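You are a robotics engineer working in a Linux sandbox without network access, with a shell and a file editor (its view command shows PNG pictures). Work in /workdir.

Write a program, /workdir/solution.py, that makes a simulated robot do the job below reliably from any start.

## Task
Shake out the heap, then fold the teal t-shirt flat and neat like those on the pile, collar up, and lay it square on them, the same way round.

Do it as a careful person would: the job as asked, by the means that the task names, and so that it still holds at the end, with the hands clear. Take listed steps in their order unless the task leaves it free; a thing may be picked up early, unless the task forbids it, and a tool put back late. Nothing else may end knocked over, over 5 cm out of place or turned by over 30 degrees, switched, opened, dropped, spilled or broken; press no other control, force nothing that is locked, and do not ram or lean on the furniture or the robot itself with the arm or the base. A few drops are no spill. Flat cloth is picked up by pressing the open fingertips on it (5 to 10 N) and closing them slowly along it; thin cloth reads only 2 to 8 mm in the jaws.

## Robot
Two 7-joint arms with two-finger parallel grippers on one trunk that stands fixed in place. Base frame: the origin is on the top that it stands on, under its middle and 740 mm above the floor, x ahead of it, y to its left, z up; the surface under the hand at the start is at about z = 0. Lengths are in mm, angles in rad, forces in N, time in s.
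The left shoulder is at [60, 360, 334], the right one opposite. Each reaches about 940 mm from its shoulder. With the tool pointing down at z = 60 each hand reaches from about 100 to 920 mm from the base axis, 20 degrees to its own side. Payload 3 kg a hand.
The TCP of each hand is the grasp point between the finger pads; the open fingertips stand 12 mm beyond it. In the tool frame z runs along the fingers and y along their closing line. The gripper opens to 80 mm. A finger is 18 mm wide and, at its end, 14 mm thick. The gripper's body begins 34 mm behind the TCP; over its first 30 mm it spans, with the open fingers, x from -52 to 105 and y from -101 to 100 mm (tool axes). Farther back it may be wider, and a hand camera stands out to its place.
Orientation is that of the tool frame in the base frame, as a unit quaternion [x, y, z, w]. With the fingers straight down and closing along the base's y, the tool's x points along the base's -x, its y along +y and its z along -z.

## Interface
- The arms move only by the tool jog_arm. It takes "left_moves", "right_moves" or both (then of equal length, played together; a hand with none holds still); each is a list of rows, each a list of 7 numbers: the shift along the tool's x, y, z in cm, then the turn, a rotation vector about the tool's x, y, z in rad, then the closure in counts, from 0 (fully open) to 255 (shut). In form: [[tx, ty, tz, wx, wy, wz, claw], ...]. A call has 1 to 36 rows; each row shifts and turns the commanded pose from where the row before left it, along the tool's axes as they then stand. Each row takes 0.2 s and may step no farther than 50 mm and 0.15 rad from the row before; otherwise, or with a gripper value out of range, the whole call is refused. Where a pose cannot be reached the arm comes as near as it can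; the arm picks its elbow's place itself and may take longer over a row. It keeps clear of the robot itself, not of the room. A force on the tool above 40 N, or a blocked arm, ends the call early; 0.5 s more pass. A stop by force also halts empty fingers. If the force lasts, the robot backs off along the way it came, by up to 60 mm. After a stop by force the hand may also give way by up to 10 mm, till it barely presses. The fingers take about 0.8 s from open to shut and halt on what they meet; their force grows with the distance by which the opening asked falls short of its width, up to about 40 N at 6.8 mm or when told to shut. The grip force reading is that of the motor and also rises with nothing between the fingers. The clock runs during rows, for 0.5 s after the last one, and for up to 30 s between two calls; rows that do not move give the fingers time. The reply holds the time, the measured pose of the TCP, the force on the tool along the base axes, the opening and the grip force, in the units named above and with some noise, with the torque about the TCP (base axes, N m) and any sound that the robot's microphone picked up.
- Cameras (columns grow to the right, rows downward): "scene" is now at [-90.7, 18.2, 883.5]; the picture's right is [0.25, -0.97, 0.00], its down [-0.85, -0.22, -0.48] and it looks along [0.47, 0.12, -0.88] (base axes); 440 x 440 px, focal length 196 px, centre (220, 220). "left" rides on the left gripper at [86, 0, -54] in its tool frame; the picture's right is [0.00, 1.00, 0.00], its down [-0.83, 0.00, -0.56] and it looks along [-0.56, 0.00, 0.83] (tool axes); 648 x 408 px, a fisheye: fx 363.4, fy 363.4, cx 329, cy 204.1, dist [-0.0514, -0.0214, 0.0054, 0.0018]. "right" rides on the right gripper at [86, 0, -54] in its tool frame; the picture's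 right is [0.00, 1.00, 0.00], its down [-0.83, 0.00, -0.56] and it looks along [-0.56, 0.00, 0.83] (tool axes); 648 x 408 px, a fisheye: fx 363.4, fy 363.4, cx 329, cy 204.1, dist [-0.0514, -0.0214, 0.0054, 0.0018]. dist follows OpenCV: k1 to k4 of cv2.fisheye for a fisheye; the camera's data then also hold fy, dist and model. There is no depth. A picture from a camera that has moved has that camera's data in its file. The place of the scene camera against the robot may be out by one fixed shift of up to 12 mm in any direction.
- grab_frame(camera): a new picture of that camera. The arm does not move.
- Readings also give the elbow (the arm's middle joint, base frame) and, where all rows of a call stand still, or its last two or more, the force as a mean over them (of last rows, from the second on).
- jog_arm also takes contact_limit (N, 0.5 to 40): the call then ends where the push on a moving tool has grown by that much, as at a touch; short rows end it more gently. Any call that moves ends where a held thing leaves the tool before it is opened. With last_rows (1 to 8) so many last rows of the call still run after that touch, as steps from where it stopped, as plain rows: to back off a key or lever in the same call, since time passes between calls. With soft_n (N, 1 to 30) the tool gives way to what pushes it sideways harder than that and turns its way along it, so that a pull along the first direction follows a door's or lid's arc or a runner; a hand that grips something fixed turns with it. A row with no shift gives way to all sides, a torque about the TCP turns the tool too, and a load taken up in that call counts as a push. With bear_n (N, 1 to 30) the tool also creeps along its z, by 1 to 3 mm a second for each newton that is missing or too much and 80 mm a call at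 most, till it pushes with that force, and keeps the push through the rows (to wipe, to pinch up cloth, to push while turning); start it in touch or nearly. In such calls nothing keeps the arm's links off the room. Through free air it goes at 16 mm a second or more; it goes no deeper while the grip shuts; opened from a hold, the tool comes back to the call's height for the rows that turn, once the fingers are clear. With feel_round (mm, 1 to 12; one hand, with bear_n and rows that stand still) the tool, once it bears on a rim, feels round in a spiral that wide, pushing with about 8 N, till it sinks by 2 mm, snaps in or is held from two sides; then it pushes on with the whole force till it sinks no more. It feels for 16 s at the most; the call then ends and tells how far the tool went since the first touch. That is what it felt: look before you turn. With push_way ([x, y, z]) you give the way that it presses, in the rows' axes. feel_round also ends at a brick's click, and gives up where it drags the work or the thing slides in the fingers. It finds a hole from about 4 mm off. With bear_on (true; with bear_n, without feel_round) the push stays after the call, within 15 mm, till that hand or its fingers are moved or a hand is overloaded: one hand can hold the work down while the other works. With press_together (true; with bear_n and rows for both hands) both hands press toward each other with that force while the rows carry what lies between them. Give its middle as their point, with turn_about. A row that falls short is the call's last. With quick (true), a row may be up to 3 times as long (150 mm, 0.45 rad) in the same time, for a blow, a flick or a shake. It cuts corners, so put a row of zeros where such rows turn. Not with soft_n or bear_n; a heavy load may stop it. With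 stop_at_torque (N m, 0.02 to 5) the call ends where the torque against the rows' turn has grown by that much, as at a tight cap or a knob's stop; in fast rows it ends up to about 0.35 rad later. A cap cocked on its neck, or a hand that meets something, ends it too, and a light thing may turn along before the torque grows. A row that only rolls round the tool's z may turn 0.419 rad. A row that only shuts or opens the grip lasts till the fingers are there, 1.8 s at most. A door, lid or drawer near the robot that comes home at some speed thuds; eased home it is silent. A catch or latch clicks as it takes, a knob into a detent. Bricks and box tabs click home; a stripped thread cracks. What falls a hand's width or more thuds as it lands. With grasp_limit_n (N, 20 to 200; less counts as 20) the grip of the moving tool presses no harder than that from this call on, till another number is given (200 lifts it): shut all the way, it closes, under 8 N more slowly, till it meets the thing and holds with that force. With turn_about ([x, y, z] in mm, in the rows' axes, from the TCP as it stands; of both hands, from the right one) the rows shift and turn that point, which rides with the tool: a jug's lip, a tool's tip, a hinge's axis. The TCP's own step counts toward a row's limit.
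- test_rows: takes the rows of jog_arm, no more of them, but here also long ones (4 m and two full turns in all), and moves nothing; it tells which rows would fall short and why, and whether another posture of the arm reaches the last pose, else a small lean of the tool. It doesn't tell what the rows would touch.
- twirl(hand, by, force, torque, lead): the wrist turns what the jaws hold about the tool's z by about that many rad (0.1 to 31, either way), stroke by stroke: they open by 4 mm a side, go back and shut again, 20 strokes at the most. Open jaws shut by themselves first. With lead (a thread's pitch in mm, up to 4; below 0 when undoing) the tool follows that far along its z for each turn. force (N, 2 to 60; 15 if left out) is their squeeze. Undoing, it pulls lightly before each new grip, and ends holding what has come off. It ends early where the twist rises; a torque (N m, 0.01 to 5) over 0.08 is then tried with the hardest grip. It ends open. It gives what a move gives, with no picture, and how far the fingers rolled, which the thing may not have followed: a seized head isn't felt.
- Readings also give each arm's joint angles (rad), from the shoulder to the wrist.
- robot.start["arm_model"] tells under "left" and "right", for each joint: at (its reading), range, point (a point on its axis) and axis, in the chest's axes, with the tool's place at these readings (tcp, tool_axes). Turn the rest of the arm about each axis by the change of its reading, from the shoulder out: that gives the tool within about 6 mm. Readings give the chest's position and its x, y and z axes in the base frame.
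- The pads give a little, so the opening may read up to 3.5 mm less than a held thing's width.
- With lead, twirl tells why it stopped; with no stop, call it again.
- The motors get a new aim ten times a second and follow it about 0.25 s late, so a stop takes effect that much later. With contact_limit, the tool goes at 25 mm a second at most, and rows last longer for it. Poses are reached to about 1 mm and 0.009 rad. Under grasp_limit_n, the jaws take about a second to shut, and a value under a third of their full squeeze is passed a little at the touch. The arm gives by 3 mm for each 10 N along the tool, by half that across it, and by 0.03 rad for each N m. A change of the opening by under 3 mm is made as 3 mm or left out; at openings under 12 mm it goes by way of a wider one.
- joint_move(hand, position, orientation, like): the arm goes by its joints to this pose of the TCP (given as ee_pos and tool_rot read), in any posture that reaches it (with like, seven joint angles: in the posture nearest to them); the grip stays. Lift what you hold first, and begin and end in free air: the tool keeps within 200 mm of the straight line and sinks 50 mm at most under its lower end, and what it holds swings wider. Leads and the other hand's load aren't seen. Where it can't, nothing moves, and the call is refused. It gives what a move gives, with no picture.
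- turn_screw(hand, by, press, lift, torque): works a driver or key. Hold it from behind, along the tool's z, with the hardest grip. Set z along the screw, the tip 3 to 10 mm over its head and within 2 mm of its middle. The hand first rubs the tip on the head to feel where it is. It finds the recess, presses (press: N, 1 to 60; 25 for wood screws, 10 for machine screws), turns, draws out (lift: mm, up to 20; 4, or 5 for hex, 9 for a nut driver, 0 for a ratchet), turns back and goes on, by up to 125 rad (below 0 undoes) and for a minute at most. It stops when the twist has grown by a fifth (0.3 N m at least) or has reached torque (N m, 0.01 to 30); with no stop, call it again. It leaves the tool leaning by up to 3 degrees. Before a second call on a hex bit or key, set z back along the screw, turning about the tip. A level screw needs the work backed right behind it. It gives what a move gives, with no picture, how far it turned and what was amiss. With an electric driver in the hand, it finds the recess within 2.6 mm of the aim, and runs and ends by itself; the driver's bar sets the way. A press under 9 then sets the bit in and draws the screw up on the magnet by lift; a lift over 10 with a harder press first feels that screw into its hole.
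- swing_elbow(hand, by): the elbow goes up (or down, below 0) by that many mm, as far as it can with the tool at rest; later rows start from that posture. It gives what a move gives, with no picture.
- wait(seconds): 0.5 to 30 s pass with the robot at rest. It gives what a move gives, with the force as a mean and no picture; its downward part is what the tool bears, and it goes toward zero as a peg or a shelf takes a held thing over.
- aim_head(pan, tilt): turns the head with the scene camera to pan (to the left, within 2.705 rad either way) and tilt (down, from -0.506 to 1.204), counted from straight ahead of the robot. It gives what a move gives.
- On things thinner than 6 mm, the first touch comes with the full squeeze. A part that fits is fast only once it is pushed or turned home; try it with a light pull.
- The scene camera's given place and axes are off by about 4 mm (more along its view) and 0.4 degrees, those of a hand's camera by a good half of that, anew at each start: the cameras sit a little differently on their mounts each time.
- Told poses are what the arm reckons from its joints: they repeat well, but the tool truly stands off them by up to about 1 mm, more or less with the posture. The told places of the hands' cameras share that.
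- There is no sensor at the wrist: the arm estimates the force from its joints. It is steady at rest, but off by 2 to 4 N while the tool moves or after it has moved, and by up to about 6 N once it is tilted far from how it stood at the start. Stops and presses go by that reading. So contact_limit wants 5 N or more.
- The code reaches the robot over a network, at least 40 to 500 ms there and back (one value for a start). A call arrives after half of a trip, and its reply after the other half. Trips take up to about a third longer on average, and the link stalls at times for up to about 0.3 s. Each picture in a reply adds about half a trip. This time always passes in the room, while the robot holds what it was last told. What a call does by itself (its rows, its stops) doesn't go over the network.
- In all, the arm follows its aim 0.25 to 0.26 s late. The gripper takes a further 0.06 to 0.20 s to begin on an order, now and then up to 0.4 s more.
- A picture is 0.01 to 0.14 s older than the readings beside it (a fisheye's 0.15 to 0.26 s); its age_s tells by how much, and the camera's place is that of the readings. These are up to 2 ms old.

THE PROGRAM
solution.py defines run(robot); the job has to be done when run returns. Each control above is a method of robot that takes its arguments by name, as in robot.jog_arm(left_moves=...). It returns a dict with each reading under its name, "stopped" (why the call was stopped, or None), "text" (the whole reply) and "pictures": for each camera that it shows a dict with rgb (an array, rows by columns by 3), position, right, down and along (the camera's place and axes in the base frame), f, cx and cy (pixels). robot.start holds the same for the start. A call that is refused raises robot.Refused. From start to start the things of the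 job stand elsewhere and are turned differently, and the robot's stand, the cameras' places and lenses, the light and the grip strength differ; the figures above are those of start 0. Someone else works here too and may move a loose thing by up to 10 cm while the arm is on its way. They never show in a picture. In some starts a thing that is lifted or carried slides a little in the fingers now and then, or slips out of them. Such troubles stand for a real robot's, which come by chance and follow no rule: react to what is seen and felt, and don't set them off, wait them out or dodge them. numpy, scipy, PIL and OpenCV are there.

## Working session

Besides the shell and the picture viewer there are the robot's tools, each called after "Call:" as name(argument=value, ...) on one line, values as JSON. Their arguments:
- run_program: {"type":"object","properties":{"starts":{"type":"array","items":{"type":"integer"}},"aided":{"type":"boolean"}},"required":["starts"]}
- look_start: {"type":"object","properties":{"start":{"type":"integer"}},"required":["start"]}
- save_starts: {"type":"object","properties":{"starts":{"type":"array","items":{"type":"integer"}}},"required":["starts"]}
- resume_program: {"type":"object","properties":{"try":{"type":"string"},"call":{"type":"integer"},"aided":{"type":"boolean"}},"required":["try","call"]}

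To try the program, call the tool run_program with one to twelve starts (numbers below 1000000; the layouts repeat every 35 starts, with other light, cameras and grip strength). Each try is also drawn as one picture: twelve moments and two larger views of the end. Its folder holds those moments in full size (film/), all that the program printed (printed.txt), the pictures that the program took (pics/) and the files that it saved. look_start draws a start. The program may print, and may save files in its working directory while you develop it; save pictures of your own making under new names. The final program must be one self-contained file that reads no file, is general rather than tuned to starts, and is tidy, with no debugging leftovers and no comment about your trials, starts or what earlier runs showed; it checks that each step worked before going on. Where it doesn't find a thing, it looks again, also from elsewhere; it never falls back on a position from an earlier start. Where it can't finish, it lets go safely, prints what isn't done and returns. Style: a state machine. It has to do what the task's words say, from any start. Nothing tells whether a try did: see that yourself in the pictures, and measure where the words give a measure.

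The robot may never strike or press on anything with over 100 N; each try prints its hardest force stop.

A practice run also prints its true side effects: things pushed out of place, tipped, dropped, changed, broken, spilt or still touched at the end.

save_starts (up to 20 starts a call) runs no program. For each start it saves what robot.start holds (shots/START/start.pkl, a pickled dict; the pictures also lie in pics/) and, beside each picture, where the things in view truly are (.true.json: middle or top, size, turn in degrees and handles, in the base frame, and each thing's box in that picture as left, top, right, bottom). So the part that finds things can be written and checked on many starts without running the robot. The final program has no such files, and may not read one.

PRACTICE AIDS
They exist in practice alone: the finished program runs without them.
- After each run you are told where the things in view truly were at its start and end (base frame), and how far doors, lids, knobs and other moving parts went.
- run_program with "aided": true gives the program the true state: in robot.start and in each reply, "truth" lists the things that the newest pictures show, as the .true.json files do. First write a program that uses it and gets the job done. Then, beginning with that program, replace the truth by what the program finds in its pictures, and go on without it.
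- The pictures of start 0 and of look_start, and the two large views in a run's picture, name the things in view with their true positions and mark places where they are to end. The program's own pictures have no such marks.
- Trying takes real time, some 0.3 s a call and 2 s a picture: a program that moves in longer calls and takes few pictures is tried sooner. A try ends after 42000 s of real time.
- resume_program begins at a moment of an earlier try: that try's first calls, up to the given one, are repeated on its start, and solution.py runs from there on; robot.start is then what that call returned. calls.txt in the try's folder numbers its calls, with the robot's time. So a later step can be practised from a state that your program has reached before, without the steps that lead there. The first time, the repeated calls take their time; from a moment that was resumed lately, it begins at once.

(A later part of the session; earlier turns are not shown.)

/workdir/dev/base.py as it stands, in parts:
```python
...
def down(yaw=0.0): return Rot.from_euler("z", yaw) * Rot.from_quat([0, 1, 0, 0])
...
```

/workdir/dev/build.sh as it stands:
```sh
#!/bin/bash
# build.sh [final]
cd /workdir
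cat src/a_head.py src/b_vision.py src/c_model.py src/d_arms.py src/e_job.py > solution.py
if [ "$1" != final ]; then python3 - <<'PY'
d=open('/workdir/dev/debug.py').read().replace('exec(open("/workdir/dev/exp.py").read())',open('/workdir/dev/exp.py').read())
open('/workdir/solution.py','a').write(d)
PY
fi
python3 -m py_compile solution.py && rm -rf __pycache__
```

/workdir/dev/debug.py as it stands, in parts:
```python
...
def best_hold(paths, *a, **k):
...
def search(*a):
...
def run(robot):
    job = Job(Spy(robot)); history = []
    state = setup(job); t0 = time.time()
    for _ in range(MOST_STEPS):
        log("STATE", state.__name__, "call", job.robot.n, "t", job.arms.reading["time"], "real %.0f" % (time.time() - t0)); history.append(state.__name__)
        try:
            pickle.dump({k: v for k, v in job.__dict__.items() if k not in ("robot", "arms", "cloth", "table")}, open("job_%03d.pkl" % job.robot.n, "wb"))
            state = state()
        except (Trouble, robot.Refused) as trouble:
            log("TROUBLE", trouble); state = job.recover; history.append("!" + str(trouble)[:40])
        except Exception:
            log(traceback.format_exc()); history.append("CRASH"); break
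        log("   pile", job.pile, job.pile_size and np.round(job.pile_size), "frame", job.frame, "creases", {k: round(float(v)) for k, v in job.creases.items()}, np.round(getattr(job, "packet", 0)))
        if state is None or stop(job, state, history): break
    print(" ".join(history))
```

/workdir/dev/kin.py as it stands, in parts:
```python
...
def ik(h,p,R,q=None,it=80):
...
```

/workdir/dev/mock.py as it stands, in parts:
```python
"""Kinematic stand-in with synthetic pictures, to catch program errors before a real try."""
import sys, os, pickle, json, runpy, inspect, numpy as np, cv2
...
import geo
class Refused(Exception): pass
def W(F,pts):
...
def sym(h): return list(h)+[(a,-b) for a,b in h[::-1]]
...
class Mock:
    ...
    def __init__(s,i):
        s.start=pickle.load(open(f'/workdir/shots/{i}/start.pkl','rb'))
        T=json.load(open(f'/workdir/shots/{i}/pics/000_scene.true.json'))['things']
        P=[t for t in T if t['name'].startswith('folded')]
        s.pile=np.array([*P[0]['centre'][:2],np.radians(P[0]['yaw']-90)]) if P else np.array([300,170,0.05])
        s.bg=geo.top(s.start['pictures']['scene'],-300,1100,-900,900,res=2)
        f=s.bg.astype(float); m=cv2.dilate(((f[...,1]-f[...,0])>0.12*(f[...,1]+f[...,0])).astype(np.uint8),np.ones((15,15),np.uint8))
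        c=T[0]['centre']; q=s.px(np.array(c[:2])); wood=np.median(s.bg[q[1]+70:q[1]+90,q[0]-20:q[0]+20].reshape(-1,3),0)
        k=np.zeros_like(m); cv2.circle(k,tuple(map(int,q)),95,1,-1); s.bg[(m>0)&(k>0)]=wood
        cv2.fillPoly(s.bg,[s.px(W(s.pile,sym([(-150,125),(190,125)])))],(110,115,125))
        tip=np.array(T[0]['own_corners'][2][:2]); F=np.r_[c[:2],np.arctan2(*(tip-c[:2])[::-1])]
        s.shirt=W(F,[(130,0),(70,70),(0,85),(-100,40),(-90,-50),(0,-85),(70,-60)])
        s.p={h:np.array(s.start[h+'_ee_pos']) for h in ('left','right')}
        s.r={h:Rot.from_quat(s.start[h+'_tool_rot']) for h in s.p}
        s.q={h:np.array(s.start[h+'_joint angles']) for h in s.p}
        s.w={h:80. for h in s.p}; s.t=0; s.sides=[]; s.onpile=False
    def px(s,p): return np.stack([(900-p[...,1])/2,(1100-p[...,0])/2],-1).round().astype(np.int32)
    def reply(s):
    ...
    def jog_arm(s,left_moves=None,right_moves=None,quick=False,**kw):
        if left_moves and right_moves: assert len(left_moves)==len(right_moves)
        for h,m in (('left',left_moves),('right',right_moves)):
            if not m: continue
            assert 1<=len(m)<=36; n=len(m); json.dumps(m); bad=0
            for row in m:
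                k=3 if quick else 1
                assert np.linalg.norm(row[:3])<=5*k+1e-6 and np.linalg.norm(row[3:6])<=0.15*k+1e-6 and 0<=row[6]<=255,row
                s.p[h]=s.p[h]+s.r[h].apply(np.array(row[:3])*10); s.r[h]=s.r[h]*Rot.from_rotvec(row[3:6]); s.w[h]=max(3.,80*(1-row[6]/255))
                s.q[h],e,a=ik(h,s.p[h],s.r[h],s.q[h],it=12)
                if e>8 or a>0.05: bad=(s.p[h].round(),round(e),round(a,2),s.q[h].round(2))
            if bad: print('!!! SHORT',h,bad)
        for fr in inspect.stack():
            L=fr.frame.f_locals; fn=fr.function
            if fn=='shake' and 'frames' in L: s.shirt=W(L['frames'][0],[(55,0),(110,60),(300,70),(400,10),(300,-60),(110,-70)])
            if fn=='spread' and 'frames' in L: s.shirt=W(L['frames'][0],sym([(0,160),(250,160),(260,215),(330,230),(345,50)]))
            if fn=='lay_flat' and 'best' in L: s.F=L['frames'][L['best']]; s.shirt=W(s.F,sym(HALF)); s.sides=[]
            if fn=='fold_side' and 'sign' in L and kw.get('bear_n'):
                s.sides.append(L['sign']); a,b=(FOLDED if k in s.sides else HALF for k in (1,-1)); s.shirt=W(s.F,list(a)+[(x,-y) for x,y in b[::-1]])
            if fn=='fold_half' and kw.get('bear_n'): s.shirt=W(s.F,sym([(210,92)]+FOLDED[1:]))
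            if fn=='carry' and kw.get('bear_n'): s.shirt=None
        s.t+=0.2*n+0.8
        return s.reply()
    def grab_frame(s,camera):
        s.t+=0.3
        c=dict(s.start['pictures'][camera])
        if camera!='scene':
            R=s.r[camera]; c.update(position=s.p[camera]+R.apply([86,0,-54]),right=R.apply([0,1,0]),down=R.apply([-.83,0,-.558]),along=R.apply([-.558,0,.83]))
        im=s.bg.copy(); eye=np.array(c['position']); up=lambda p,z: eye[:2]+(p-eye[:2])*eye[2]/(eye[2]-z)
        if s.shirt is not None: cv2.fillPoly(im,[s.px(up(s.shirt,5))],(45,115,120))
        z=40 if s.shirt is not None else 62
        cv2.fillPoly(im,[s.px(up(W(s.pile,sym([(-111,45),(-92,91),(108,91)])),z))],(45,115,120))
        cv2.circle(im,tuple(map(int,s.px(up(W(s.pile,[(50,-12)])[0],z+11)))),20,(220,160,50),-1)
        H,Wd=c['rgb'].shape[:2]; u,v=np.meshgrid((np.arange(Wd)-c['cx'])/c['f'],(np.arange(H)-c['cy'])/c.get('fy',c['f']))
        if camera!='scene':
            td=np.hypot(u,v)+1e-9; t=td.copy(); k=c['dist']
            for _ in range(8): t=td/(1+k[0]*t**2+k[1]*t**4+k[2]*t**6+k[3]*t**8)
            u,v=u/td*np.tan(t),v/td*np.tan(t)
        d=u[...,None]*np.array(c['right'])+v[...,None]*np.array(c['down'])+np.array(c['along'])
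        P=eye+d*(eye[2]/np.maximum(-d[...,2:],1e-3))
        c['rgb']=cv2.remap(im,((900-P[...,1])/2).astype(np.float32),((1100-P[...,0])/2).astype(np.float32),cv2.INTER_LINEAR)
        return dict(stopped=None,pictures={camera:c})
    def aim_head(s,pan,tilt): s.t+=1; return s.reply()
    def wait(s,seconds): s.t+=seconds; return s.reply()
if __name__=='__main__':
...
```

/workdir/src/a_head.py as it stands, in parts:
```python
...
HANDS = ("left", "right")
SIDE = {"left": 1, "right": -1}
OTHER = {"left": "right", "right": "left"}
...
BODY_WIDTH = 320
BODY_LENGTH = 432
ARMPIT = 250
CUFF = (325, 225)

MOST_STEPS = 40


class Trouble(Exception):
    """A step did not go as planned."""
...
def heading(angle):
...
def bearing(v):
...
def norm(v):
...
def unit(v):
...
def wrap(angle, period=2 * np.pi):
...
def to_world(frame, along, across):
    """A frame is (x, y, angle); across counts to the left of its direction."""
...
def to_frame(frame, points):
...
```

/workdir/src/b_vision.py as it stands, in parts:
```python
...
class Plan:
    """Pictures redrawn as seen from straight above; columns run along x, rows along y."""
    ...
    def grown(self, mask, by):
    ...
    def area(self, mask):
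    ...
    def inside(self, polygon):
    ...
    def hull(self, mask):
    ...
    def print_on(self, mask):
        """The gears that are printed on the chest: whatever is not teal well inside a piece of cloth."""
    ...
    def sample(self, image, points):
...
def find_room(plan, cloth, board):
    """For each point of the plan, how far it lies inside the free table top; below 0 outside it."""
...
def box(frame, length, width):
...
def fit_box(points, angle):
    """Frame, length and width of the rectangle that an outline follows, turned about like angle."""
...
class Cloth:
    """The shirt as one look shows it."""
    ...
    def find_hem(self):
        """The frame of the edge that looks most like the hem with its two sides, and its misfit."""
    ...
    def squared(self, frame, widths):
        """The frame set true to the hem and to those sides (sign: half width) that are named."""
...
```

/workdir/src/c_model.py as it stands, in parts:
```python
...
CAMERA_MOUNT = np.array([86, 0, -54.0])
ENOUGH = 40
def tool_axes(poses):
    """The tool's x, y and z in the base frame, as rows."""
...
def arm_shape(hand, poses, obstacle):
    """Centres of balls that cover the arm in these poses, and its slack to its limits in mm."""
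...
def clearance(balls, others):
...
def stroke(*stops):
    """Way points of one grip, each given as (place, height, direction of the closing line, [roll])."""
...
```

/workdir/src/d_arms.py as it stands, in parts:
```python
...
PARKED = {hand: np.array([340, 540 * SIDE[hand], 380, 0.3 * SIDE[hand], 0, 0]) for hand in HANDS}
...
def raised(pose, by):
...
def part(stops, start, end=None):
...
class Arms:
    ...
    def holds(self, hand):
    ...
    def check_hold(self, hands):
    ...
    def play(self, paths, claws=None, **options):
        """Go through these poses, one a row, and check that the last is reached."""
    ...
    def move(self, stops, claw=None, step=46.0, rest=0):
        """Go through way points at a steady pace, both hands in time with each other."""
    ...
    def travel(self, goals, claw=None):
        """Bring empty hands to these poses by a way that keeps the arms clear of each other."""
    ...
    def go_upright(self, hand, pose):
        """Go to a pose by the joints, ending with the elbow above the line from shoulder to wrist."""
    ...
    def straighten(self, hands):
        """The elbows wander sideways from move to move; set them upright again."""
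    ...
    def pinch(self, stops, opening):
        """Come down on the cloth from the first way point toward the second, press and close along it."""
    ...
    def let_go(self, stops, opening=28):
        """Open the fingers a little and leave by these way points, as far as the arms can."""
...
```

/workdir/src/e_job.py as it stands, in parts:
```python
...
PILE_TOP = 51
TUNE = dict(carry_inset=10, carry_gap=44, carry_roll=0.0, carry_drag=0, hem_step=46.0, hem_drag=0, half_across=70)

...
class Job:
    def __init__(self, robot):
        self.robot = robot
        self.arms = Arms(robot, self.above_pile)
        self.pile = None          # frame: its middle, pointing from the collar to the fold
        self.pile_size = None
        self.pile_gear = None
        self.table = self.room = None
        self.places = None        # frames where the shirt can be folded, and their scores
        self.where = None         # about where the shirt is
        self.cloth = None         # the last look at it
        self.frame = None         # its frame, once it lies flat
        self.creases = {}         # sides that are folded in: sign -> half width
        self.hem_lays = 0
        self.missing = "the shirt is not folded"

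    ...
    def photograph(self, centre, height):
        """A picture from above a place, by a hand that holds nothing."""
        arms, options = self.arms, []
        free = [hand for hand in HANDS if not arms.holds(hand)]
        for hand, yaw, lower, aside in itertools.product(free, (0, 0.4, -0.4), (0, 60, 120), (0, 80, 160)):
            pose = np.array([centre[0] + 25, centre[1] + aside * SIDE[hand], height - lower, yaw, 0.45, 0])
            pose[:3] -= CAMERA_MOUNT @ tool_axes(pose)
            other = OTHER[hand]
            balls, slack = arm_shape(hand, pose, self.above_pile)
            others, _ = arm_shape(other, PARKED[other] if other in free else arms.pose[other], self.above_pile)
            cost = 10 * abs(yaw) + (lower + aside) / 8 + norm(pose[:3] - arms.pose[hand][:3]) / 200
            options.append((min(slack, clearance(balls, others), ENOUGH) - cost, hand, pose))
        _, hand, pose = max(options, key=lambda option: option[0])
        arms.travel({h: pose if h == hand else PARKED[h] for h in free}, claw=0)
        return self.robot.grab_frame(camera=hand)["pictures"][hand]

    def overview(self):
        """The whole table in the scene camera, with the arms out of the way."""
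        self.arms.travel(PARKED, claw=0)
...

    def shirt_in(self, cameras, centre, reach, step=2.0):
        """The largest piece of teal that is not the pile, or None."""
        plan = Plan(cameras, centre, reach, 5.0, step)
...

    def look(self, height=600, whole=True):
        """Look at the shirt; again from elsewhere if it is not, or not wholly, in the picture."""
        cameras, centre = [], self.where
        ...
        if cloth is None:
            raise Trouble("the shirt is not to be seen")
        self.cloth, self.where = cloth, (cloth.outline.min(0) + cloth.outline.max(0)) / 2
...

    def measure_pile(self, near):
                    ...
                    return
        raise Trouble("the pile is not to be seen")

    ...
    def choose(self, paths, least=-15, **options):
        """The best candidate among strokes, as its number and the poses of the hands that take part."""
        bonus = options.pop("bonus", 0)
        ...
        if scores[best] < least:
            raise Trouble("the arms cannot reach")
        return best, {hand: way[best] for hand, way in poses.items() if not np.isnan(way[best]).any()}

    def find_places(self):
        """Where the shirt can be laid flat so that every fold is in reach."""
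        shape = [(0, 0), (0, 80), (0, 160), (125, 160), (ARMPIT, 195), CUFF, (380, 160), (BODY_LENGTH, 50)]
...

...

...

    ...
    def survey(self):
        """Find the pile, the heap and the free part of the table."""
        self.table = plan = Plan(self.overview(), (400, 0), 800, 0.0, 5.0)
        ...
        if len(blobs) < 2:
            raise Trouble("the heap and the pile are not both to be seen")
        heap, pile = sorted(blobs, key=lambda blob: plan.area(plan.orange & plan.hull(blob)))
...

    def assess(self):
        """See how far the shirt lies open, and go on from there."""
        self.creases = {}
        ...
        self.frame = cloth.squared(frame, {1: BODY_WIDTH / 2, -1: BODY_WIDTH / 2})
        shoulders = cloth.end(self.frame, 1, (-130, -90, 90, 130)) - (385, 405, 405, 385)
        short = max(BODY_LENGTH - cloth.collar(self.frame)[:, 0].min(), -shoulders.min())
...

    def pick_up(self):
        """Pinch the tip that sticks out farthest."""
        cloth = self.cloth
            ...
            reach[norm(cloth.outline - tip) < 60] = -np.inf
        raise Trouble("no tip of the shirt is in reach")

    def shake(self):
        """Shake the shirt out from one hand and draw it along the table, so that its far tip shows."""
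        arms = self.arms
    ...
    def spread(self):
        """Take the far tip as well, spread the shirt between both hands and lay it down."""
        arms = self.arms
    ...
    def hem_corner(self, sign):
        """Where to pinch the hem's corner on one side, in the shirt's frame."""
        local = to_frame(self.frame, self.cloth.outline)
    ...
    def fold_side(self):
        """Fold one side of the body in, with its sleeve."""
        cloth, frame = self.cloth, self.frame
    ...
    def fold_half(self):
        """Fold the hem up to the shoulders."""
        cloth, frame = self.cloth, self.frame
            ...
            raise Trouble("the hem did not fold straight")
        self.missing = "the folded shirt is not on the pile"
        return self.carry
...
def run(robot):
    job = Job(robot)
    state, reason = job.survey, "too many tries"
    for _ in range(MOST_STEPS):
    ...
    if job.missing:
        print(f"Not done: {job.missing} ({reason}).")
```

```bash
cd /workdir; cat > src/e_strokes.py <<'E'


# ---------------------------------------------------------------- strokes with the cloth
# Each takes an array of frames and gives, for each hand that it needs, the way points for every frame.

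PRESS = 16       # height of the TCP when the fingertips just meet flat cloth
CLEAR = 110      # height at which a hand is clear of it
GATHERED = 16    # cloth that a pinch takes up and gives back when it opens
STRIP_WIDTH = 184
PACKET_LENGTH = 222
CUFF_SPAN = 440
TUNE = dict(carry_inset=10, carry_gap=44, carry_drag=15, carry_side=20, carry_end=26, hem_step=46.0, hem_inset=14, hem_gap=36, hem_roll=0.0, sleeve="corner")


def flip_stroke(frames, start, end, closing, land, parts):
    """Pinch at start, carry the cloth over in an arch to end and leave it there."""
    start, end, closing = to_world(frames, *start), to_world(frames, *end), frames[:, 2] + closing
    half = (end - start) / 2
    arch = [(start + half * (1 - np.cos(t)), PRESS + (land - PRESS) * t / np.pi + 0.65 * norm(half) * np.sin(t), closing)
            for t in np.linspace(0, np.pi, parts + 1)]
    beyond = end + 18 * unit(half)
    return stroke((start, CLEAR, closing), *arch, (beyond, land + 25, closing), (beyond, CLEAR, closing))


def side_strokes(frames, sign, corner, sleeve, crease, parts=3):
    """Fold one side in about a crease; corner and sleeve are (along, out to that side)."""
    return [flip_stroke(frames, (along, sign * out), (along, sign * (2 * crease - out + GATHERED)), np.pi / 2, land, parts)
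            for (along, out), land in ((corner, 26), (sleeve, 32))]


def side_turns(sign):
    return [(0, sign * np.pi / 4, np.pi / 2), (0, -sign * np.pi / 4, np.pi / 2)]


def half_strokes(frames, grips, crease, parts=4):
    """Fold the hem up about a crease; grips are (along, across)."""
    return [flip_stroke(frames, (along, across), (2 * crease - along - GATHERED, across), 0, 42, parts)
            for along, across in grips]


def lay_strokes(frames, grips, closing, lift, start, end, signs, roll=0.0):
    """Take two grips from where they are, let the cloth hang between them and lay it out.

    start and end are (along, height, half span) in the frames, signs the side of each grip.
    """
    middle, line = np.mean(grips, 0), bearing(grips[0] - grips[1])
    turn = wrap(frames[:, 2] + signs[0] * np.pi / 2 - line)
    over = to_world(frames, start[0], 0)
    stops = [(middle + share * (over - middle), height, line + share * turn,
              (1 - share) * norm(grips[0] - grips[1]) / 2 + share * start[2], share * turn, 0)
             for share, height in ((0.15, 0.4 * lift), (0.45, 0.85 * lift), (0.75, lift), (1, lift))]
    for share in (0, 0.33, 0.67, 1):
        along, height, span = np.add(start, share * np.subtract(end, start))
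        stops.append((to_world(frames, along, 0), height, line + turn, span, turn, share * roll))
    strokes = []
    for grip, angle, side in zip(grips, closing, (1, -1)):
        way = [(place + side * np.asarray(span)[..., None] * heading(across), height, angle + turned, rolled)
               for place, height, across, span, turned, rolled in stops]
        away = way[-1][0] + 20 * np.sign(end[0] - start[0]) * heading(frames[:, 2])
        strokes.append(stroke((grip, CLEAR, angle), (grip, PRESS, angle), *way,
                              (away, 50, angle + turn, roll), (away, CLEAR, angle + turn, roll)))
    return strokes


def turn_over_strokes(frames, grips, closing):
    """Hang the shirt from the left and right corner of its hem and lay it on its other face."""
    span = min(norm(grips[0] - grips[1]), BODY_WIDTH - 26) / 2
    return lay_strokes(frames, grips, [closing] * 2, 480, (BODY_LENGTH + 20, 440, span), (14, 22, span), (-1, 1), TUNE["hem_roll"])


def hem_turns():
    return [(0, -np.pi / 4, np.pi / 2), (0, np.pi / 4, np.pi / 2)]


def carry_strokes(packets, piles, span):
    """Hang the folded shirt from the corners of its fold and lay it on the pile, collar first.

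    A packet's frame starts in the middle of its fold and points to its collar.
    """
    packets, piles = np.broadcast_arrays(packets, piles)
    inset, drag = TUNE["carry_inset"], TUNE["carry_drag"]
    far = PACKET_LENGTH / 2 - inset
    near = -PACKET_LENGTH / 2 - drag
    top = PILE_TOP + PACKET_LENGTH + 50
    lifted = np.c_[to_world(packets, 170, 0), packets[:, 2]]
    over = np.c_[to_world(piles, near, 0), packets[:, 2] + wrap(piles[:, 2] - packets[:, 2])]
    piles = np.c_[piles[:, :2], over[:, 2]]
    end = PILE_TOP + TUNE["carry_end"]
    stops = [(packets, inset, CLEAR), (packets, inset, PRESS + 14), (packets, 60, 150),
             *((lifted + share * (over - lifted), 0, top) for share in (0, 0.33, 0.67, 1)),
             (piles, near, PILE_TOP + PACKET_LENGTH), (piles, (near + far) / 2, PILE_TOP + 0.55 * PACKET_LENGTH),
             (piles, far - 20, end + 16), (piles, far, end), (piles, far + 20, end + 25), (piles, far + 20, end + 90)]
    return [stroke(*((to_world(frames, along, sign * span / 2), height, frames[:, 2]) for frames, along, height in stops))
            for sign in (1, -1)]


def push_poses(pile, distance, facing):
    """Slide the pile's board to its left (below 0: right) with both fingertips against its edge.

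    The hand leans away from the pile; facing is 1 with its camera on the far side, else -1.
    """
    way = np.sign(distance)
    edge = BOARD_MIDDLE[1] - way * (BOARD_SIZE[1] / 2 + 10)
    stops = [(edge - 25 * way, 170), (edge - 25 * way, 30), (edge - 25 * way, 16.5), (edge + distance, 16.5),
             (edge + distance - 25 * way, 26), (edge + distance - 40 * way, 170)]
    yaw, lean = pile[2] + facing * way * np.pi / 2, -0.4 if facing > 0 else 0.55
    return np.array([[*to_world(pile, BOARD_MIDDLE[0], across), height, yaw, lean, 0] for across, height in stops])
E
cat > src/f_job.py <<'E'


# ---------------------------------------------------------------- the job
# Outlines of one half of the shirt: (along, across, how far that point has to lie inside the table's edge).

LINE_OUTLINE = [(10, 0, 20), (50, 90, 20), (180, 90, 0), (320, 60, 0)]
SPREAD_OUTLINE = [(0, 0, 35), (0, 160, 35), (150, 160, 0), (300, 215, -20), (330, 100, -20), (330, 0, -20)]
FLAT_OUTLINE = [(0, 0, 10), (0, 160, 15), (125, 160, -10), (ARMPIT, 195, -15), (*CUFF, -10), (380, 160, -30),
                (BODY_LENGTH, 50, -30), (BODY_LENGTH, 0, -30)]


class Job:
    def __init__(self, robot):
        self.robot = robot
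        self.arms = Arms(robot, self.above_pile)
        self.pile = None          # frame: its middle, pointing from the collar to the fold
        self.home = None          # where the pile belongs, while its board is slid aside
        self.table = self.room = None
        self.places = None        # frames where the shirt can be folded, and their scores
        self.where = None         # about where the shirt is
        self.cloth = None         # the last look at it
        self.frame = None         # its frame, once it lies flat
        self.creases = {}         # sides that are folded in: sign -> half width
        self.packet = None        # frame and width of the folded shirt
        self.tip_way = 0.0        # the way in which the tip pointed that one hand holds
        self.turnovers = 0        # since it was last shaken out
        self.tucks = 0
        self.last_check = self.survey
        self.missing = "the shirt is not folded"

    # ------------------------------------------------------------ looking

    def beside_pile(self, points):
        return (abs(to_frame(self.pile, points[..., :2])) - np.divide(PILE_SIZE, 2)).max(-1)

    def above_pile(self, points):
        """How far points of a hand are clear of the table and the pile, counted double."""
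        if self.pile is None:
            return 2 * points[..., 2]
        return 2 * np.maximum(self.beside_pile(points), points[..., 2] - PILE_TOP + 4)

    def room_at(self, points):
        return self.table.sample(self.room, points)

    def photograph(self, centre, height):
        """A picture from above a place, by a hand that holds nothing."""
        arms, options = self.arms, []
        free = [hand for hand in HANDS if not arms.holds(hand)]
        for hand, yaw, lower, aside in itertools.product(free, (0, 0.4, -0.4), (0, 60, 120), (0, 80, 160)):
            pose = np.array([centre[0] + 25, centre[1] + aside * SIDE[hand], height - lower, yaw, 0.45, 0])
            pose[:3] -= CAMERA_MOUNT @ tool_axes(pose)
            other = OTHER[hand]
            balls, slack = arm_shape(hand, pose, self.above_pile)
            others, _ = arm_shape(other, PARKED[other] if other in free else arms.pose[other], self.above_pile)
            cost = 10 * abs(yaw) + (lower + aside) / 8 + norm(pose[:3] - arms.pose[hand][:3]) / 200
            options.append((min(slack, clearance(balls, others), ENOUGH) - cost, hand, pose))
        _, hand, pose = max(options, key=lambda option: option[0])
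        arms.travel({h: pose if h == hand else PARKED[h] for h in free}, claw=0)
        if len(free) == 2:
            arms.straighten(free)
        return self.robot.grab_frame(camera=hand)["pictures"][hand]

    def overview(self):
        """The whole table in the scene camera, with the arms out of the way."""
        self.arms.travel(PARKED, claw=0)
        self.robot.aim_head(pan=0.0, tilt=0.95)
        return [self.robot.grab_frame(camera="scene")["pictures"]["scene"]]

    def shirt_in(self, cameras, centre, reach, step=2.0):
        """The largest piece of teal that is not the pile, or None."""
        plan = Plan(cameras, centre, reach, 5.0, step)
        corners = box(self.pile, *np.add(PILE_SIZE, 24))
        hidden = [corners]
        for camera in cameras:
            eye = np.asarray(camera["position"])
            hidden.append(eye[:2] + (corners - eye[:2]) * (eye[2] - 5) / (eye[2] - PILE_TOP))
        pile = plan.inside(cv2.convexHull(np.vstack(hidden).astype(np.float32))[:, 0])
        blobs = plan.blobs(plan.teal & ~pile & (self.room_at(plan.points) > -150), 2500)
        return Cloth(plan, blobs[0]) if blobs else None

    def look(self, height=600, whole=True):
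        """Look at the shirt; again from elsewhere if it is not, or not wholly, in the picture."""
        cameras, centre = [], self.where
        for _ in range(3):
            cameras.append(self.photograph(centre, height))
            cloth = self.shirt_in(cameras, self.where, 430)
            if cloth is None:
                if not whole:
                    break
                afar = self.shirt_in(self.overview(), (400, 0), 800, 5.0)
                if afar is None:
                    break
                cameras, centre, self.where = [], afar.middle, afar.middle
                continue
            cut = cloth.mask & cloth.plan.grown(~cloth.plan.seen, 6)
            if not whole or not cut.any():
                break
            centre = (cloth.middle + cloth.plan.points[cut].mean(0)) / 2
        if cloth is None:
            raise Trouble("the shirt is not to be seen")
        self.cloth, self.where = cloth, (cloth.outline.min(0) + cloth.outline.max(0)) / 2
        return cloth

    def find_pile(self, near):
        """Measure the pile from above, if it is about there and nothing lies on it; tell whether it was."""
        for _ in range(2):
            plan = Plan([self.photograph(near, 450)], near, 300, PILE_TOP - 12, 1.5)
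            blobs = [plan.hull(blob) for blob in plan.blobs(plan.teal, 12000)]
            blob = min(blobs, key=lambda blob: norm(plan.points[blob].mean(0) - near), default=None)
            if blob is None or plan.area(plan.print_on(blob)) < 1500:
                return False
            near = plan.points[blob].mean(0)
            frame, *size = fit_box(plan.outline(blob), bearing(plan.points[plan.print_on(blob)].mean(0) - near))
            if abs(np.subtract(size, PILE_SIZE)).max() < 15 and plan.seen[plan.grown(blob, 6)].all():
                self.pile = frame
                return True
        return False

    # ------------------------------------------------------------ choosing places and hands

    def fit(self, frames, outline):
        """About 0 for frames at which an outline lies well on the table and clear of the pile, else less."""
        outline = np.r_[outline, np.add(outline[1:], outline[:-1]) / 2]
        along, across, margin = np.r_[outline, outline * (1, -1, 1)].T
        points = to_world(frames[:, None], along, across)
        room = np.minimum(self.room_at(points) - margin, self.beside_pile(points) - 35)
        return (np.minimum(room.min(-1), 0) + 0.8 * np.minimum(room - 30, 0).mean(-1)
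                - 0.03 * norm(points.mean(1) - (420, 0)))

    def choose(self, paths, bonus=0, **options):
        """The best candidate among strokes, as its number and the poses of the hands that take part."""
        scores, poses = best_hold(paths, self.above_pile, **options)
        best = np.argmax(scores + bonus)
        if scores[best] < -15:
            raise Trouble("the arms cannot reach")
        return best, {hand: way[best] for hand, way in poses.items() if not np.isnan(way[best]).any()}

    def shift_needed(self):
        """How far to its right the pile has to be slid for both hands to lay the shirt on it."""
        shifts = np.r_[0, np.arange(40, 300, 20)]
        piles = np.c_[to_world(self.pile, 0 * shifts, -shifts), self.pile[2] + 0 * shifts]
        paths = [path[:, 6:] for path in carry_strokes(piles, piles, STRIP_WIDTH - 40)]
        scores, _ = best_hold(paths, lambda points: 2 * points[..., 2], hands=HANDS)
        return shifts[np.argmax(np.minimum(scores, 25) - 0.04 * shifts - 6 * (shifts > 0))]

    def folding_slack(self, frames):
        """How well the arms reach every fold of a shirt that lies flat at these frames."""
        fold = BODY_LENGTH - PACKET_LENGTH
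        pile = np.r_[to_world(self.pile, 0, -self.shift_needed()), self.pile[2]]
        carry = carry_strokes(np.c_[to_world(frames, fold, 0), frames[:, 2]], pile, STRIP_WIDTH - 40)
        scores = [best_hold([path[:, 1:8] for path in carry], self.above_pile, hands=HANDS)[0],
                  best_hold(half_strokes(frames, [(10, 70), (10, -70)], fold), self.above_pile, hands=HANDS)[0]]
        for sign in (1, -1):
            strokes = side_strokes(frames, sign, (14, 146), (335, 195), STRIP_WIDTH / 2)
            scores.append(best_hold(strokes, self.above_pile, side_turns(sign))[0])
        return np.min(scores, 0) + 0.05 * (np.sum(scores, 0) - len(scores) * ENOUGH)

    def hem_slack(self, frames):
        """How well the arms can lay a shirt out by its hem at these frames."""
        stops = ((BODY_LENGTH + 20, 480), (230, 230), (14, PRESS))
        paths = [stroke(*[(to_world(frames, along, across), height, frames[:, 2]) for along, height in stops])
                 for across in (146, -146)]
        return best_hold(paths, self.above_pile)[0]

    def find_places(self):
        """Where the shirt can be laid flat so that every fold is in reach."""
        frames, scores = search(lambda frames: self.fit(frames, FLAT_OUTLINE),
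                                lambda frames: np.minimum(self.hem_slack(frames), self.folding_slack(frames)),
                                self.pile[2] + np.radians(np.arange(-90, 91, 10)))
        self.places = frames[:300], scores[:300]

    def hem_corner(self, sign, inset=14):
        """Where to pinch the hem's corner on one side, in the shirt's frame."""
        local = to_frame(self.frame, self.cloth.outline)
        local = local[local[:, 0] < 120]
        return local[np.argmax(sign * local[:, 1] - local[:, 0])] + (inset, -14 * sign)

    # ------------------------------------------------------------ moves that several states share

    def lay(self, stops, hanging, step=46.0):
        """Lift the cloth by the first way points until it hangs still, lay it out and let go."""
        self.arms.move(part(stops, 0, hanging), step=step, rest=3)
        self.arms.check_hold(stops)
        self.arms.move(part(stops, hanging, -2), step=step)
        self.arms.let_go(part(stops, -2))

    def flip(self, stops, opening):
        self.arms.pinch(stops, opening)
        self.arms.move(part(stops, 2, -2), step=32.0)
        self.arms.check_hold(stops)
        self.arms.let_go(part(stops, -2))

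    def slide_board(self, distance):
        options = []
        for hand, facing, turns in itertools.product(HANDS, (1, -1), (-1, 0, 1)):
            poses = push_poses(self.pile, distance, facing) + (0, 0, 0, 2 * np.pi * turns, 0, 0)
            slack = arm_shape(hand, poses, lambda points: ENOUGH + points[..., 2])[1].min()
            options.append((min(slack, 15) + 2 * facing, hand, poses))
        score, hand, poses = max(options, key=lambda option: option[0])
        if score < -10:
            raise Trouble("the pile's board is out of reach")
        self.arms.travel({hand: poses[0], OTHER[hand]: PARKED[OTHER[hand]]}, claw=0)
        self.arms.move({hand: poses[1:2]}, step=30.0)
        self.arms.move({hand: poses[2:3]}, step=6.0)
        self.arms.move({hand: poses[3:4]}, step=12.0, rest=1)
        self.pile = np.r_[to_world(self.pile, 0, distance), self.pile[2]]
        self.arms.move({hand: poses[4:]}, step=25.0)

    # ------------------------------------------------------------ states: shaking out

    def survey(self):
        """Find the pile, the heap and the free part of the table."""
        self.table = plan = Plan(self.overview(), (400, 0), 800, 0.0, 5.0)
        blobs = [blob for blob in plan.blobs(plan.teal, 8000) if 100 < plan.points[blob].mean(0)[0] < 800][:2]
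        blobs.sort(key=lambda blob: -plan.area(plan.print_on(plan.hull(blob))))
        for pile, heap in itertools.permutations(blobs, 2):
            if self.find_pile(plan.points[pile].mean(0)):
                self.where = plan.points[heap].mean(0)
                board = np.r_[to_world(self.pile, *BOARD_MIDDLE), self.pile[2]]
                self.room = find_room(plan, heap, plan.inside(box(board, *np.add(BOARD_SIZE, 10))))
                self.find_places()
                return self.assess
        raise Trouble("the heap and the pile are not both to be seen")

    def assess(self):
        """See how far the shirt lies open, and go on from there."""
        self.last_check, self.creases, self.tucks = self.assess, {}, 0
        cloth = self.look()
        frame, misfit = cloth.find_hem()
        if misfit > 8:
            return self.pick_up
        self.frame = cloth.squared(frame, {1: BODY_WIDTH / 2, -1: BODY_WIDTH / 2})
        collar = cloth.collar(self.frame)[:, 0]
        shoulders = cloth.end(self.frame, 1, (-130, -90, 90, 130)) - collar.max() + (47, 27, 27, 47)
        short = max(BODY_LENGTH - 25 - collar.min(), np.ptp(collar), -shoulders.min())
        if cloth.print_shows or misfit > 7 or short > 16 + 2 * self.turnovers or self.folding_slack(self.frame[None]) < -15:
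            return self.turn_over
        return self.fold_side

    def pick_up(self):
        """Pinch the tip that sticks out farthest."""
        cloth = self.cloth
        reach = norm(cloth.outline - cloth.middle) + np.minimum(self.room_at(cloth.outline), 0)
        hand = "right" if self.pile[1] > 0 else "left"
        for _ in range(4):
            tip, way = cloth.tip(reach)
            grip = (tip - 22 * way)[None]
            path = stroke((grip, 170, bearing(way)), (grip, PRESS, bearing(way)), (grip, 330, bearing(way)))
            for hands in ([hand], [OTHER[hand]]):
                scores, poses = best_hold([path], self.above_pile, [(0, 0.5, -0.5)], hands)
                if scores[0] > 0:
                    self.arms.pinch({hands[0]: poses[hands[0]][0]}, 40)
                    self.tip_way = bearing(way)
                    return self.shake
            reach[norm(cloth.outline - tip) < 60] = -np.inf
        raise Trouble("no tip of the shirt is in reach")

    def shake(self):
        """Shake the shirt out from one hand and draw it along the table, so that its far tip shows."""
        arms = self.arms
        self.last_check, self.turnovers = self.assess, 0
        hand = next(hand for hand in HANDS if arms.holds(hand))
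        held = arms.pose[hand]
        closing = self.tip_way + wrap(held[3] + np.pi / 2 - self.tip_way, np.pi)

        def draw(frames):
            along = closing + wrap(frames[:, 2] + np.pi - closing)
            return stroke((held[:2], 250, closing), (frames[:, :2], 610, along), (frames[:, :2], 480, along),
                          (to_world(frames, 200, 0), 305, along), (to_world(frames, 400, 0), 130, along))

        def arms_for(frames):
            line = draw(frames)
            tip = stroke(*[(to_world(frames, 60, across), PRESS, frames[:, 2]) for across in (0, -80, 0, 80, 0)])
            drawn = best_hold([line], self.above_pile, hands=[hand], held=arms.pose)[0]
            met = best_hold([line[:, [-1] * 5], tip], self.above_pile, [[0], (0, 0.6, -0.6)], [hand, OTHER[hand]])[0]
            return np.minimum(drawn, met) - 8 * abs(wrap(frames[:, 2] - SIDE[hand] * np.pi / 2))

        frames, _ = search(lambda frames: self.fit(frames, LINE_OUTLINE), arms_for,
                           SIDE[hand] * np.pi / 2 + np.radians(np.arange(-60, 61, 15)))
        way = self.choose([draw(frames[:1])], hands=[hand], held=arms.pose)[1][hand]
        arms.travel({OTHER[hand]: PARKED[OTHER[hand]]}, claw=0)
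        arms.move({hand: [way[0], raised(way[1], -70)]})
        with contextlib.suppress(FellShort):
            arms.play({hand: raised(way[1], np.array([0, -70, 0, -70, 0, -70, -70, -70]))}, quick=True)
        arms.check_hold([hand])
        arms.move({hand: way[2:]})
        self.where = to_world(frames[0], 100, 0)
        return self.spread

    def spread(self):
        """Take the far tip as well, spread the shirt between both hands and lay it down."""
        arms = self.arms
        holder = next(hand for hand in HANDS if arms.holds(hand))
        hand, held = OTHER[holder], arms.pose[holder]
        cloth = self.look(430, whole=False)
        line = np.r_[held[:2], bearing(cloth.middle - held[:2])]
        along, across = to_frame(line, cloth.outline).T
        tip, way = cloth.tip(along - 0.3 * abs(across))
        grip = (tip - 16 * way)[None]
        path = stroke((grip, CLEAR, bearing(way)), (grip, PRESS + 6, bearing(way)))
        kept = stroke(*[(held[None, :2], held[2], held[3] + np.pi / 2)] * 2)
        _, stops = self.choose([kept, path], turns=[[0], (0, 0.6, -0.6)], hands=[holder, hand])
        arms.pinch({hand: stops[hand]}, 40)

        grips = [arms.pose[hand][:2] for hand in HANDS]
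        closing = [arms.pose[hand][3] + np.pi / 2 for hand in HANDS]
        wanted = self.places[0][0, 2] + np.pi

        def strokes(frames):
            span = CUFF_SPAN / 2
            return [path[:, 2:] for path in lay_strokes(frames, grips, closing, 380, (-27, 320, span), (310, 35, span - 10), (-1, 1))]

        def arms_for(frames):
            corners = [stroke((to_world(frames, 14, across), PRESS, frames[:, 2])) for across in (-146, 146)]
            return np.minimum(best_hold(strokes(frames), self.above_pile, hands=HANDS, held=arms.pose)[0],
                              best_hold(corners, self.above_pile, hem_turns(), HANDS)[0]) - 15 * abs(wrap(frames[:, 2] - wanted))

        frames, _ = search(lambda frames: self.fit(frames, SPREAD_OUTLINE), arms_for, wanted + np.radians(np.arange(-60, 61, 10)))
        self.lay(self.choose(strokes(frames[:1]), hands=HANDS, held=arms.pose)[1], 4)
        self.where = to_world(frames[0], 170, 0)
        return self.assess

    def turn_over(self):
        """Hang the shirt from its hem and lay it out on its other face: chest down at a place for folding."""
        grips = [to_world(self.frame, *self.hem_corner(sign, TUNE["hem_inset"])) for sign in (1, -1)]
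        chest_up = self.cloth.print_shows or not self.turnovers
        frames, scores = self.places
        reachable = best_hold(turn_over_strokes(frames, grips, self.frame[2]), self.above_pile, hem_turns())[0] > -15
        if not chest_up or not reachable.any():
            wanted = frames[0, 2] + (0 if chest_up else np.pi)

            def arms_for(frames):
                slack = best_hold(turn_over_strokes(frames, grips, self.frame[2]), self.above_pile, hem_turns())[0]
                return np.minimum(slack, 25) - 25 * abs(wrap(frames[:, 2] - wanted))

            frames, scores = search(lambda frames: self.fit(frames, FLAT_OUTLINE), arms_for,
                                    self.frame[2] + np.radians(np.arange(80, 281, 10)))
            frames, scores = frames[:1], scores[:1]
        try:
            best, stops = self.choose(turn_over_strokes(frames, grips, self.frame[2]), scores, turns=hem_turns())
        except Trouble:
            return self.pick_up
        self.arms.pinch(stops, TUNE["hem_gap"])
        self.turnovers += 1
        self.lay(part(stops, 2), 4, TUNE["hem_step"])
        self.where = to_world(frames[best], BODY_LENGTH / 2, 0)
        return self.assess

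    # ------------------------------------------------------------ states: folding

    def fold_side(self):
        """Fold one side of the body in, with its sleeve."""
        cloth, frame = self.cloth, self.frame
        sign = -next(iter(self.creases)) if self.creases else 1 if to_frame(frame, self.pile[:2])[1] > 0 else -1
        crease = STRIP_WIDTH / 2 + (3 if self.creases else 5)
        local = to_frame(frame, cloth.outline) * (1, sign)
        sleeve = local[np.argmax(local[:, 1] + 0.7 * local[:, 0])] - (14, 16)
        if TUNE["sleeve"] == "middle":
            sleeve = local[local[:, 1] > local[:, 1].max() - 22].mean(0) - (0, 10)
        if TUNE["sleeve"] == "shoulder":
            sleeve = np.array([cloth.end(frame, 1, [sign * 150])[0] - 14, 150])
        strokes = side_strokes(frame[None], sign, self.hem_corner(sign) * (1, sign), sleeve, crease, 10)
        self.flip(self.choose(strokes, turns=side_turns(sign))[1], 36)
        self.creases[sign] = STRIP_WIDTH / 2
        return self.check_sides

    def edges(self, sign, along):
        return self.cloth.side(self.frame, sign, along)

    def check_sides(self):
        """See that the folded sides are straight and that no sleeve sticks out."""
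        self.last_check = self.check_sides
        cloth = self.look()
        widths = {sign: self.creases.get(sign, BODY_WIDTH / 2) for sign in (1, -1)}
        self.frame = cloth.squared(self.frame, widths)
        for sign, width in widths.items():
            if np.percentile(abs(self.edges(sign, np.arange(30, 220, 10)) - width), 80) > 14:
                return self.assess
        if cloth.collar(self.frame)[:, 0].min() < BODY_LENGTH - 55:
            return self.assess
        if self.stray() is not None:
            return self.tuck if self.tucks < 4 else self.assess
        return self.fold_half if len(self.creases) == 2 else self.fold_side

    def stray(self):
        """The point of a sleeve that sticks out past a folded side, or None."""
        along = np.arange(200, 400, 4)
        for sign in self.creases:
            edges = self.edges(sign, along)
            if edges.max() > np.median(self.edges(sign, np.arange(120, 230, 10))) + 11:
                return along[edges > edges.max() - 3].mean(), sign * edges.max()
        return None

    def tuck(self):
        """Turn a stray sleeve in."""
        self.tucks += 1
        along, across = self.stray()
        path = flip_stroke(self.frame[None], (along, across - 7 * np.sign(across)), (along, 25 * np.sign(across)), 0, 48, 8)
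        path[:, 1, 2] += 10
        self.flip(self.choose([path], turns=[(0, 0.4, -0.4)])[1], 30)
        return self.check_sides

    def fold_half(self):
        """Fold the hem up to the shoulders."""
        cloth, frame = self.cloth, self.frame
        crease = cloth.collar(frame)[:, 0].max() - PACKET_LENGTH
        grips = []
        for sign in (1, -1):
            across = sign * (np.median(self.edges(sign, (25, 35, 45))) - 20)
            grips.append((cloth.end(frame, -1, [across])[0] + 12, across))
        paths = half_strokes(frame[None], grips, crease, 14)
        for path in paths:
            path[:, 1, 2] += 8
        self.flip(self.choose(paths, turns=[(0, 0.4, -0.4)] * 2)[1], 42)
        self.where = to_world(frame, crease + PACKET_LENGTH / 2, 0)
        return self.check_packet

    def check_packet(self):
        """Measure the pile anew, and see that the folded shirt is of its size."""
        self.last_check = self.check_packet
        if not self.find_pile(self.pile[:2]):
            raise Trouble("the pile is not to be seen")
        shift = self.shift_needed()
        cloth = self.look(450)
        frame, length, width = fit_box(cloth.outline, self.frame[2])
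        if abs(length - PACKET_LENGTH) > 25 or abs(width - STRIP_WIDTH) > 25:
            return self.assess
        self.frame = frame
        fold = np.median(cloth.end(frame, -1, np.arange(-70, 71, 10)))
        left, right = (np.median(self.edges(sign, fold + np.arange(20, 50, 5))) for sign in (1, -1))
        self.packet = np.r_[to_world(frame, fold, (left - right) / 2), frame[2]], left + right, length, width
        self.missing = "the folded shirt is not on the pile"
        return self.bring_pile if shift and self.home is None else self.carry

    # ------------------------------------------------------------ states: onto the pile

    def bring_pile(self):
        """Slide the pile's board nearer, so that both hands reach over it."""
        self.home = self.pile
        self.slide_board(-self.shift_needed())
        return self.check_packet

    def carry(self):
        """Lift the folded shirt by the corners of its fold and lay it on the pile, chest up."""
        frame, width = self.packet[:2]
        _, stops = self.choose(carry_strokes(frame[None], self.pile[None], width - 2 * TUNE["carry_side"]), hands=HANDS)
        self.arms.pinch(stops, TUNE["carry_gap"])
        self.lay(part(stops, 2), 5, 30.0)
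        return self.check_pile

    def check_pile(self):
        self.photograph(self.pile[:2], 450)
        self.missing = None
        return None if self.home is None else self.return_pile

    def return_pile(self):
        """Slide the board back to where it was."""
        self.slide_board(to_frame(self.pile, self.home[:2])[1])
        self.home = None
        return self.check_pile

    def recover(self):
        """After trouble: keep one hand's hold if the cloth hangs from it, open the others and lift them clear."""
        arms = self.arms
        holder = next((hand for hand in HANDS if arms.holds(hand) and arms.pose[hand][2] > 200), None)
        loose = [hand for hand in HANDS if hand != holder]
        arms.let_go({hand: raised(arms.pose[hand], max(170 - arms.pose[hand][2], 0))[None] for hand in loose}, 40)
        if holder:
            self.tip_way = arms.pose[holder][3] + np.pi / 2
            return self.shake
        for hand in loose:
            if arms.pose[hand][2] > 100:
                arms.go_upright(hand, PARKED[hand])
        return self.last_check


def run(robot):
    job = Job(robot)
    state, reason = job.survey, "too many tries"
    for _ in range(MOST_STEPS):
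        try:
            state = state()
        except (Trouble, robot.Refused) as trouble:
            state, reason = job.recover, str(trouble)
        if state is None:
            break
    if job.missing:
        print(f"Not done: {job.missing} ({reason}).")
E
rm src/e_job.py; sed -i 's#src/e_job.py#src/e_strokes.py src/f_job.py#' dev/build.sh
python3 - <<'E'
def sub(path, old, new):
    s=open(path).read(); assert s.count(old)==1,(path,old,s.count(old)); open(path,'w').write(s.replace(old,new))
sub('src/a_head.py','''MOST_STEPS = 40
''','''# The pile and its board. The pile's frame starts in its middle and points from the collar to the fold.
PILE_SIZE = (222, 184)
PILE_TOP = 51
BOARD_SIZE = (300, 240)
BOARD_MIDDLE = (8, -4)

MOST_STEPS = 60
''')
sub('dev/debug.py','job.pile_size and np.round(job.pile_size), ','')
sub('dev/debug.py','np.round(getattr(job, "packet", 0))','job.packet and np.round(job.packet[1:])')
sub('dev/debug.py','("robot", "arms", "cloth", "table")','("robot", "arms", "cloth", "last_check")')
M='dev/mock.py'
sub(M,"fn=='lay_flat'","fn=='turn_over'")
sub(M,"    def wait(s,","""    def joint_move(s,hand,position,orientation,like):
        s.p[hand]=np.array(position); s.r[hand]=Rot.from_quat(orientation); s.q[hand]=ik(hand,s.p[hand],s.r[hand],np.array(like)*SG[hand])[0]; s.t+=3; return s.reply()
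    def wait(s,""")
sub(M,"class Refused(","SG={'left':1,'right':1}\nclass Refused(")
sub(M,"            if fn=='carry'","""            if fn=='slide_board' and 'poses' in L and np.linalg.norm(s.p[L['hand']]-L['poses'][3][:3])<3: s.pile[:2]=W(s.pile,[(0,L['distance'])])[0]
            if fn=='carry'""")
sub(M,"        cv2.fillPoly(s.bg,[s.px(W(s.pile,sym([(-150,125),(190,125)])))],(110,115,125))","        cv2.fillPoly(s.bg,[s.px(W(s.pile,sym([(-160,150),(165,150)])))],tuple(map(int,wood)))")
E
cat > dev/exp.py <<'E'
def stop(job, state, history): return len(history) > 24 or sum(h[0] == "!" for h in history) > 2
E
dev/build.sh; for s in 0 17 12 33 4 20; do python3 dev/mock.py $s; grep -E "search|chose" /tmp/mock$s/log.txt | cut -c1-60 | tr '\n' ' '; echo; done
```

```text
0: survey assess CRASH
   search [238.43 -24.78   0.11] 30.2 cpu 10.5 
17: survey assess CRASH
   search [236.55  27.66  -0.15] 30.3 cpu 9.9 
12: survey assess CRASH
   search [209.29 -41.54   0.19] 29.8 cpu 9.9 
33: survey assess CRASH
   search [214.23  42.51  -0.24] 29.3 cpu 9.1 
4: survey assess CRASH
   search [ 289.28 -283.13    0.4 ] 17.2 cpu 8.6 
20: survey assess CRASH
   search [ 294.8  -288.52    0.34] 14.2 cpu 8.1 
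```

```bash
cd /workdir; tail -12 /tmp/mock0/log.txt | cut -c1-200
```

```text
   3 grab_frame {'camera': 'scene'}
   4 jog 7 real 0 t 6.7  ('l', [618, 510, 364], 80, [0, 0, 0], 'q', [-0.3, 0.4, 0.1, 1.4, -0.1, 1.8, -0.2]) ('r', [340, -540, 380], 80, [0, 0, 0], 'q', [-0.4, -0.7, -0.2, 2.6, -0.1, 1.3, -0.2]) 
   5 grab_frame {'camera': 'left'}
   search [238.43 -24.78   0.11] 30.2 cpu 10.5
   pile [518.85 489.21   0.18] frame None creases {} None
STATE assess call 5 t 6.7 real 11
Traceback (most recent call last):
  File "/workdir/solution.py", line 1181, in run
    pickle.dump({k: v for k, v in job.__dict__.items() if k not in ("robot", "arms", "cloth", "last_check")}, open("job_%03d.pkl" % job.robot.n, "wb"))
    ~~~~~~~~~~~^^^^^^^^^^^^^^^^^^^^^^^^^^^^^^^^^^^^^^^^^^^^^^^^^^^^^^^^^^^^^^^^^^^^^^^^^^^^^^^^^^^^^^^^^^^^^^^^^^^^^^^^^^^^^^^^^^^^^^^^^^^^^^^^^^^^^^^^
_pickle.PicklingError: Can't pickle <class '<run_path>.Plan'>: import of module '<run_path>' failed
```

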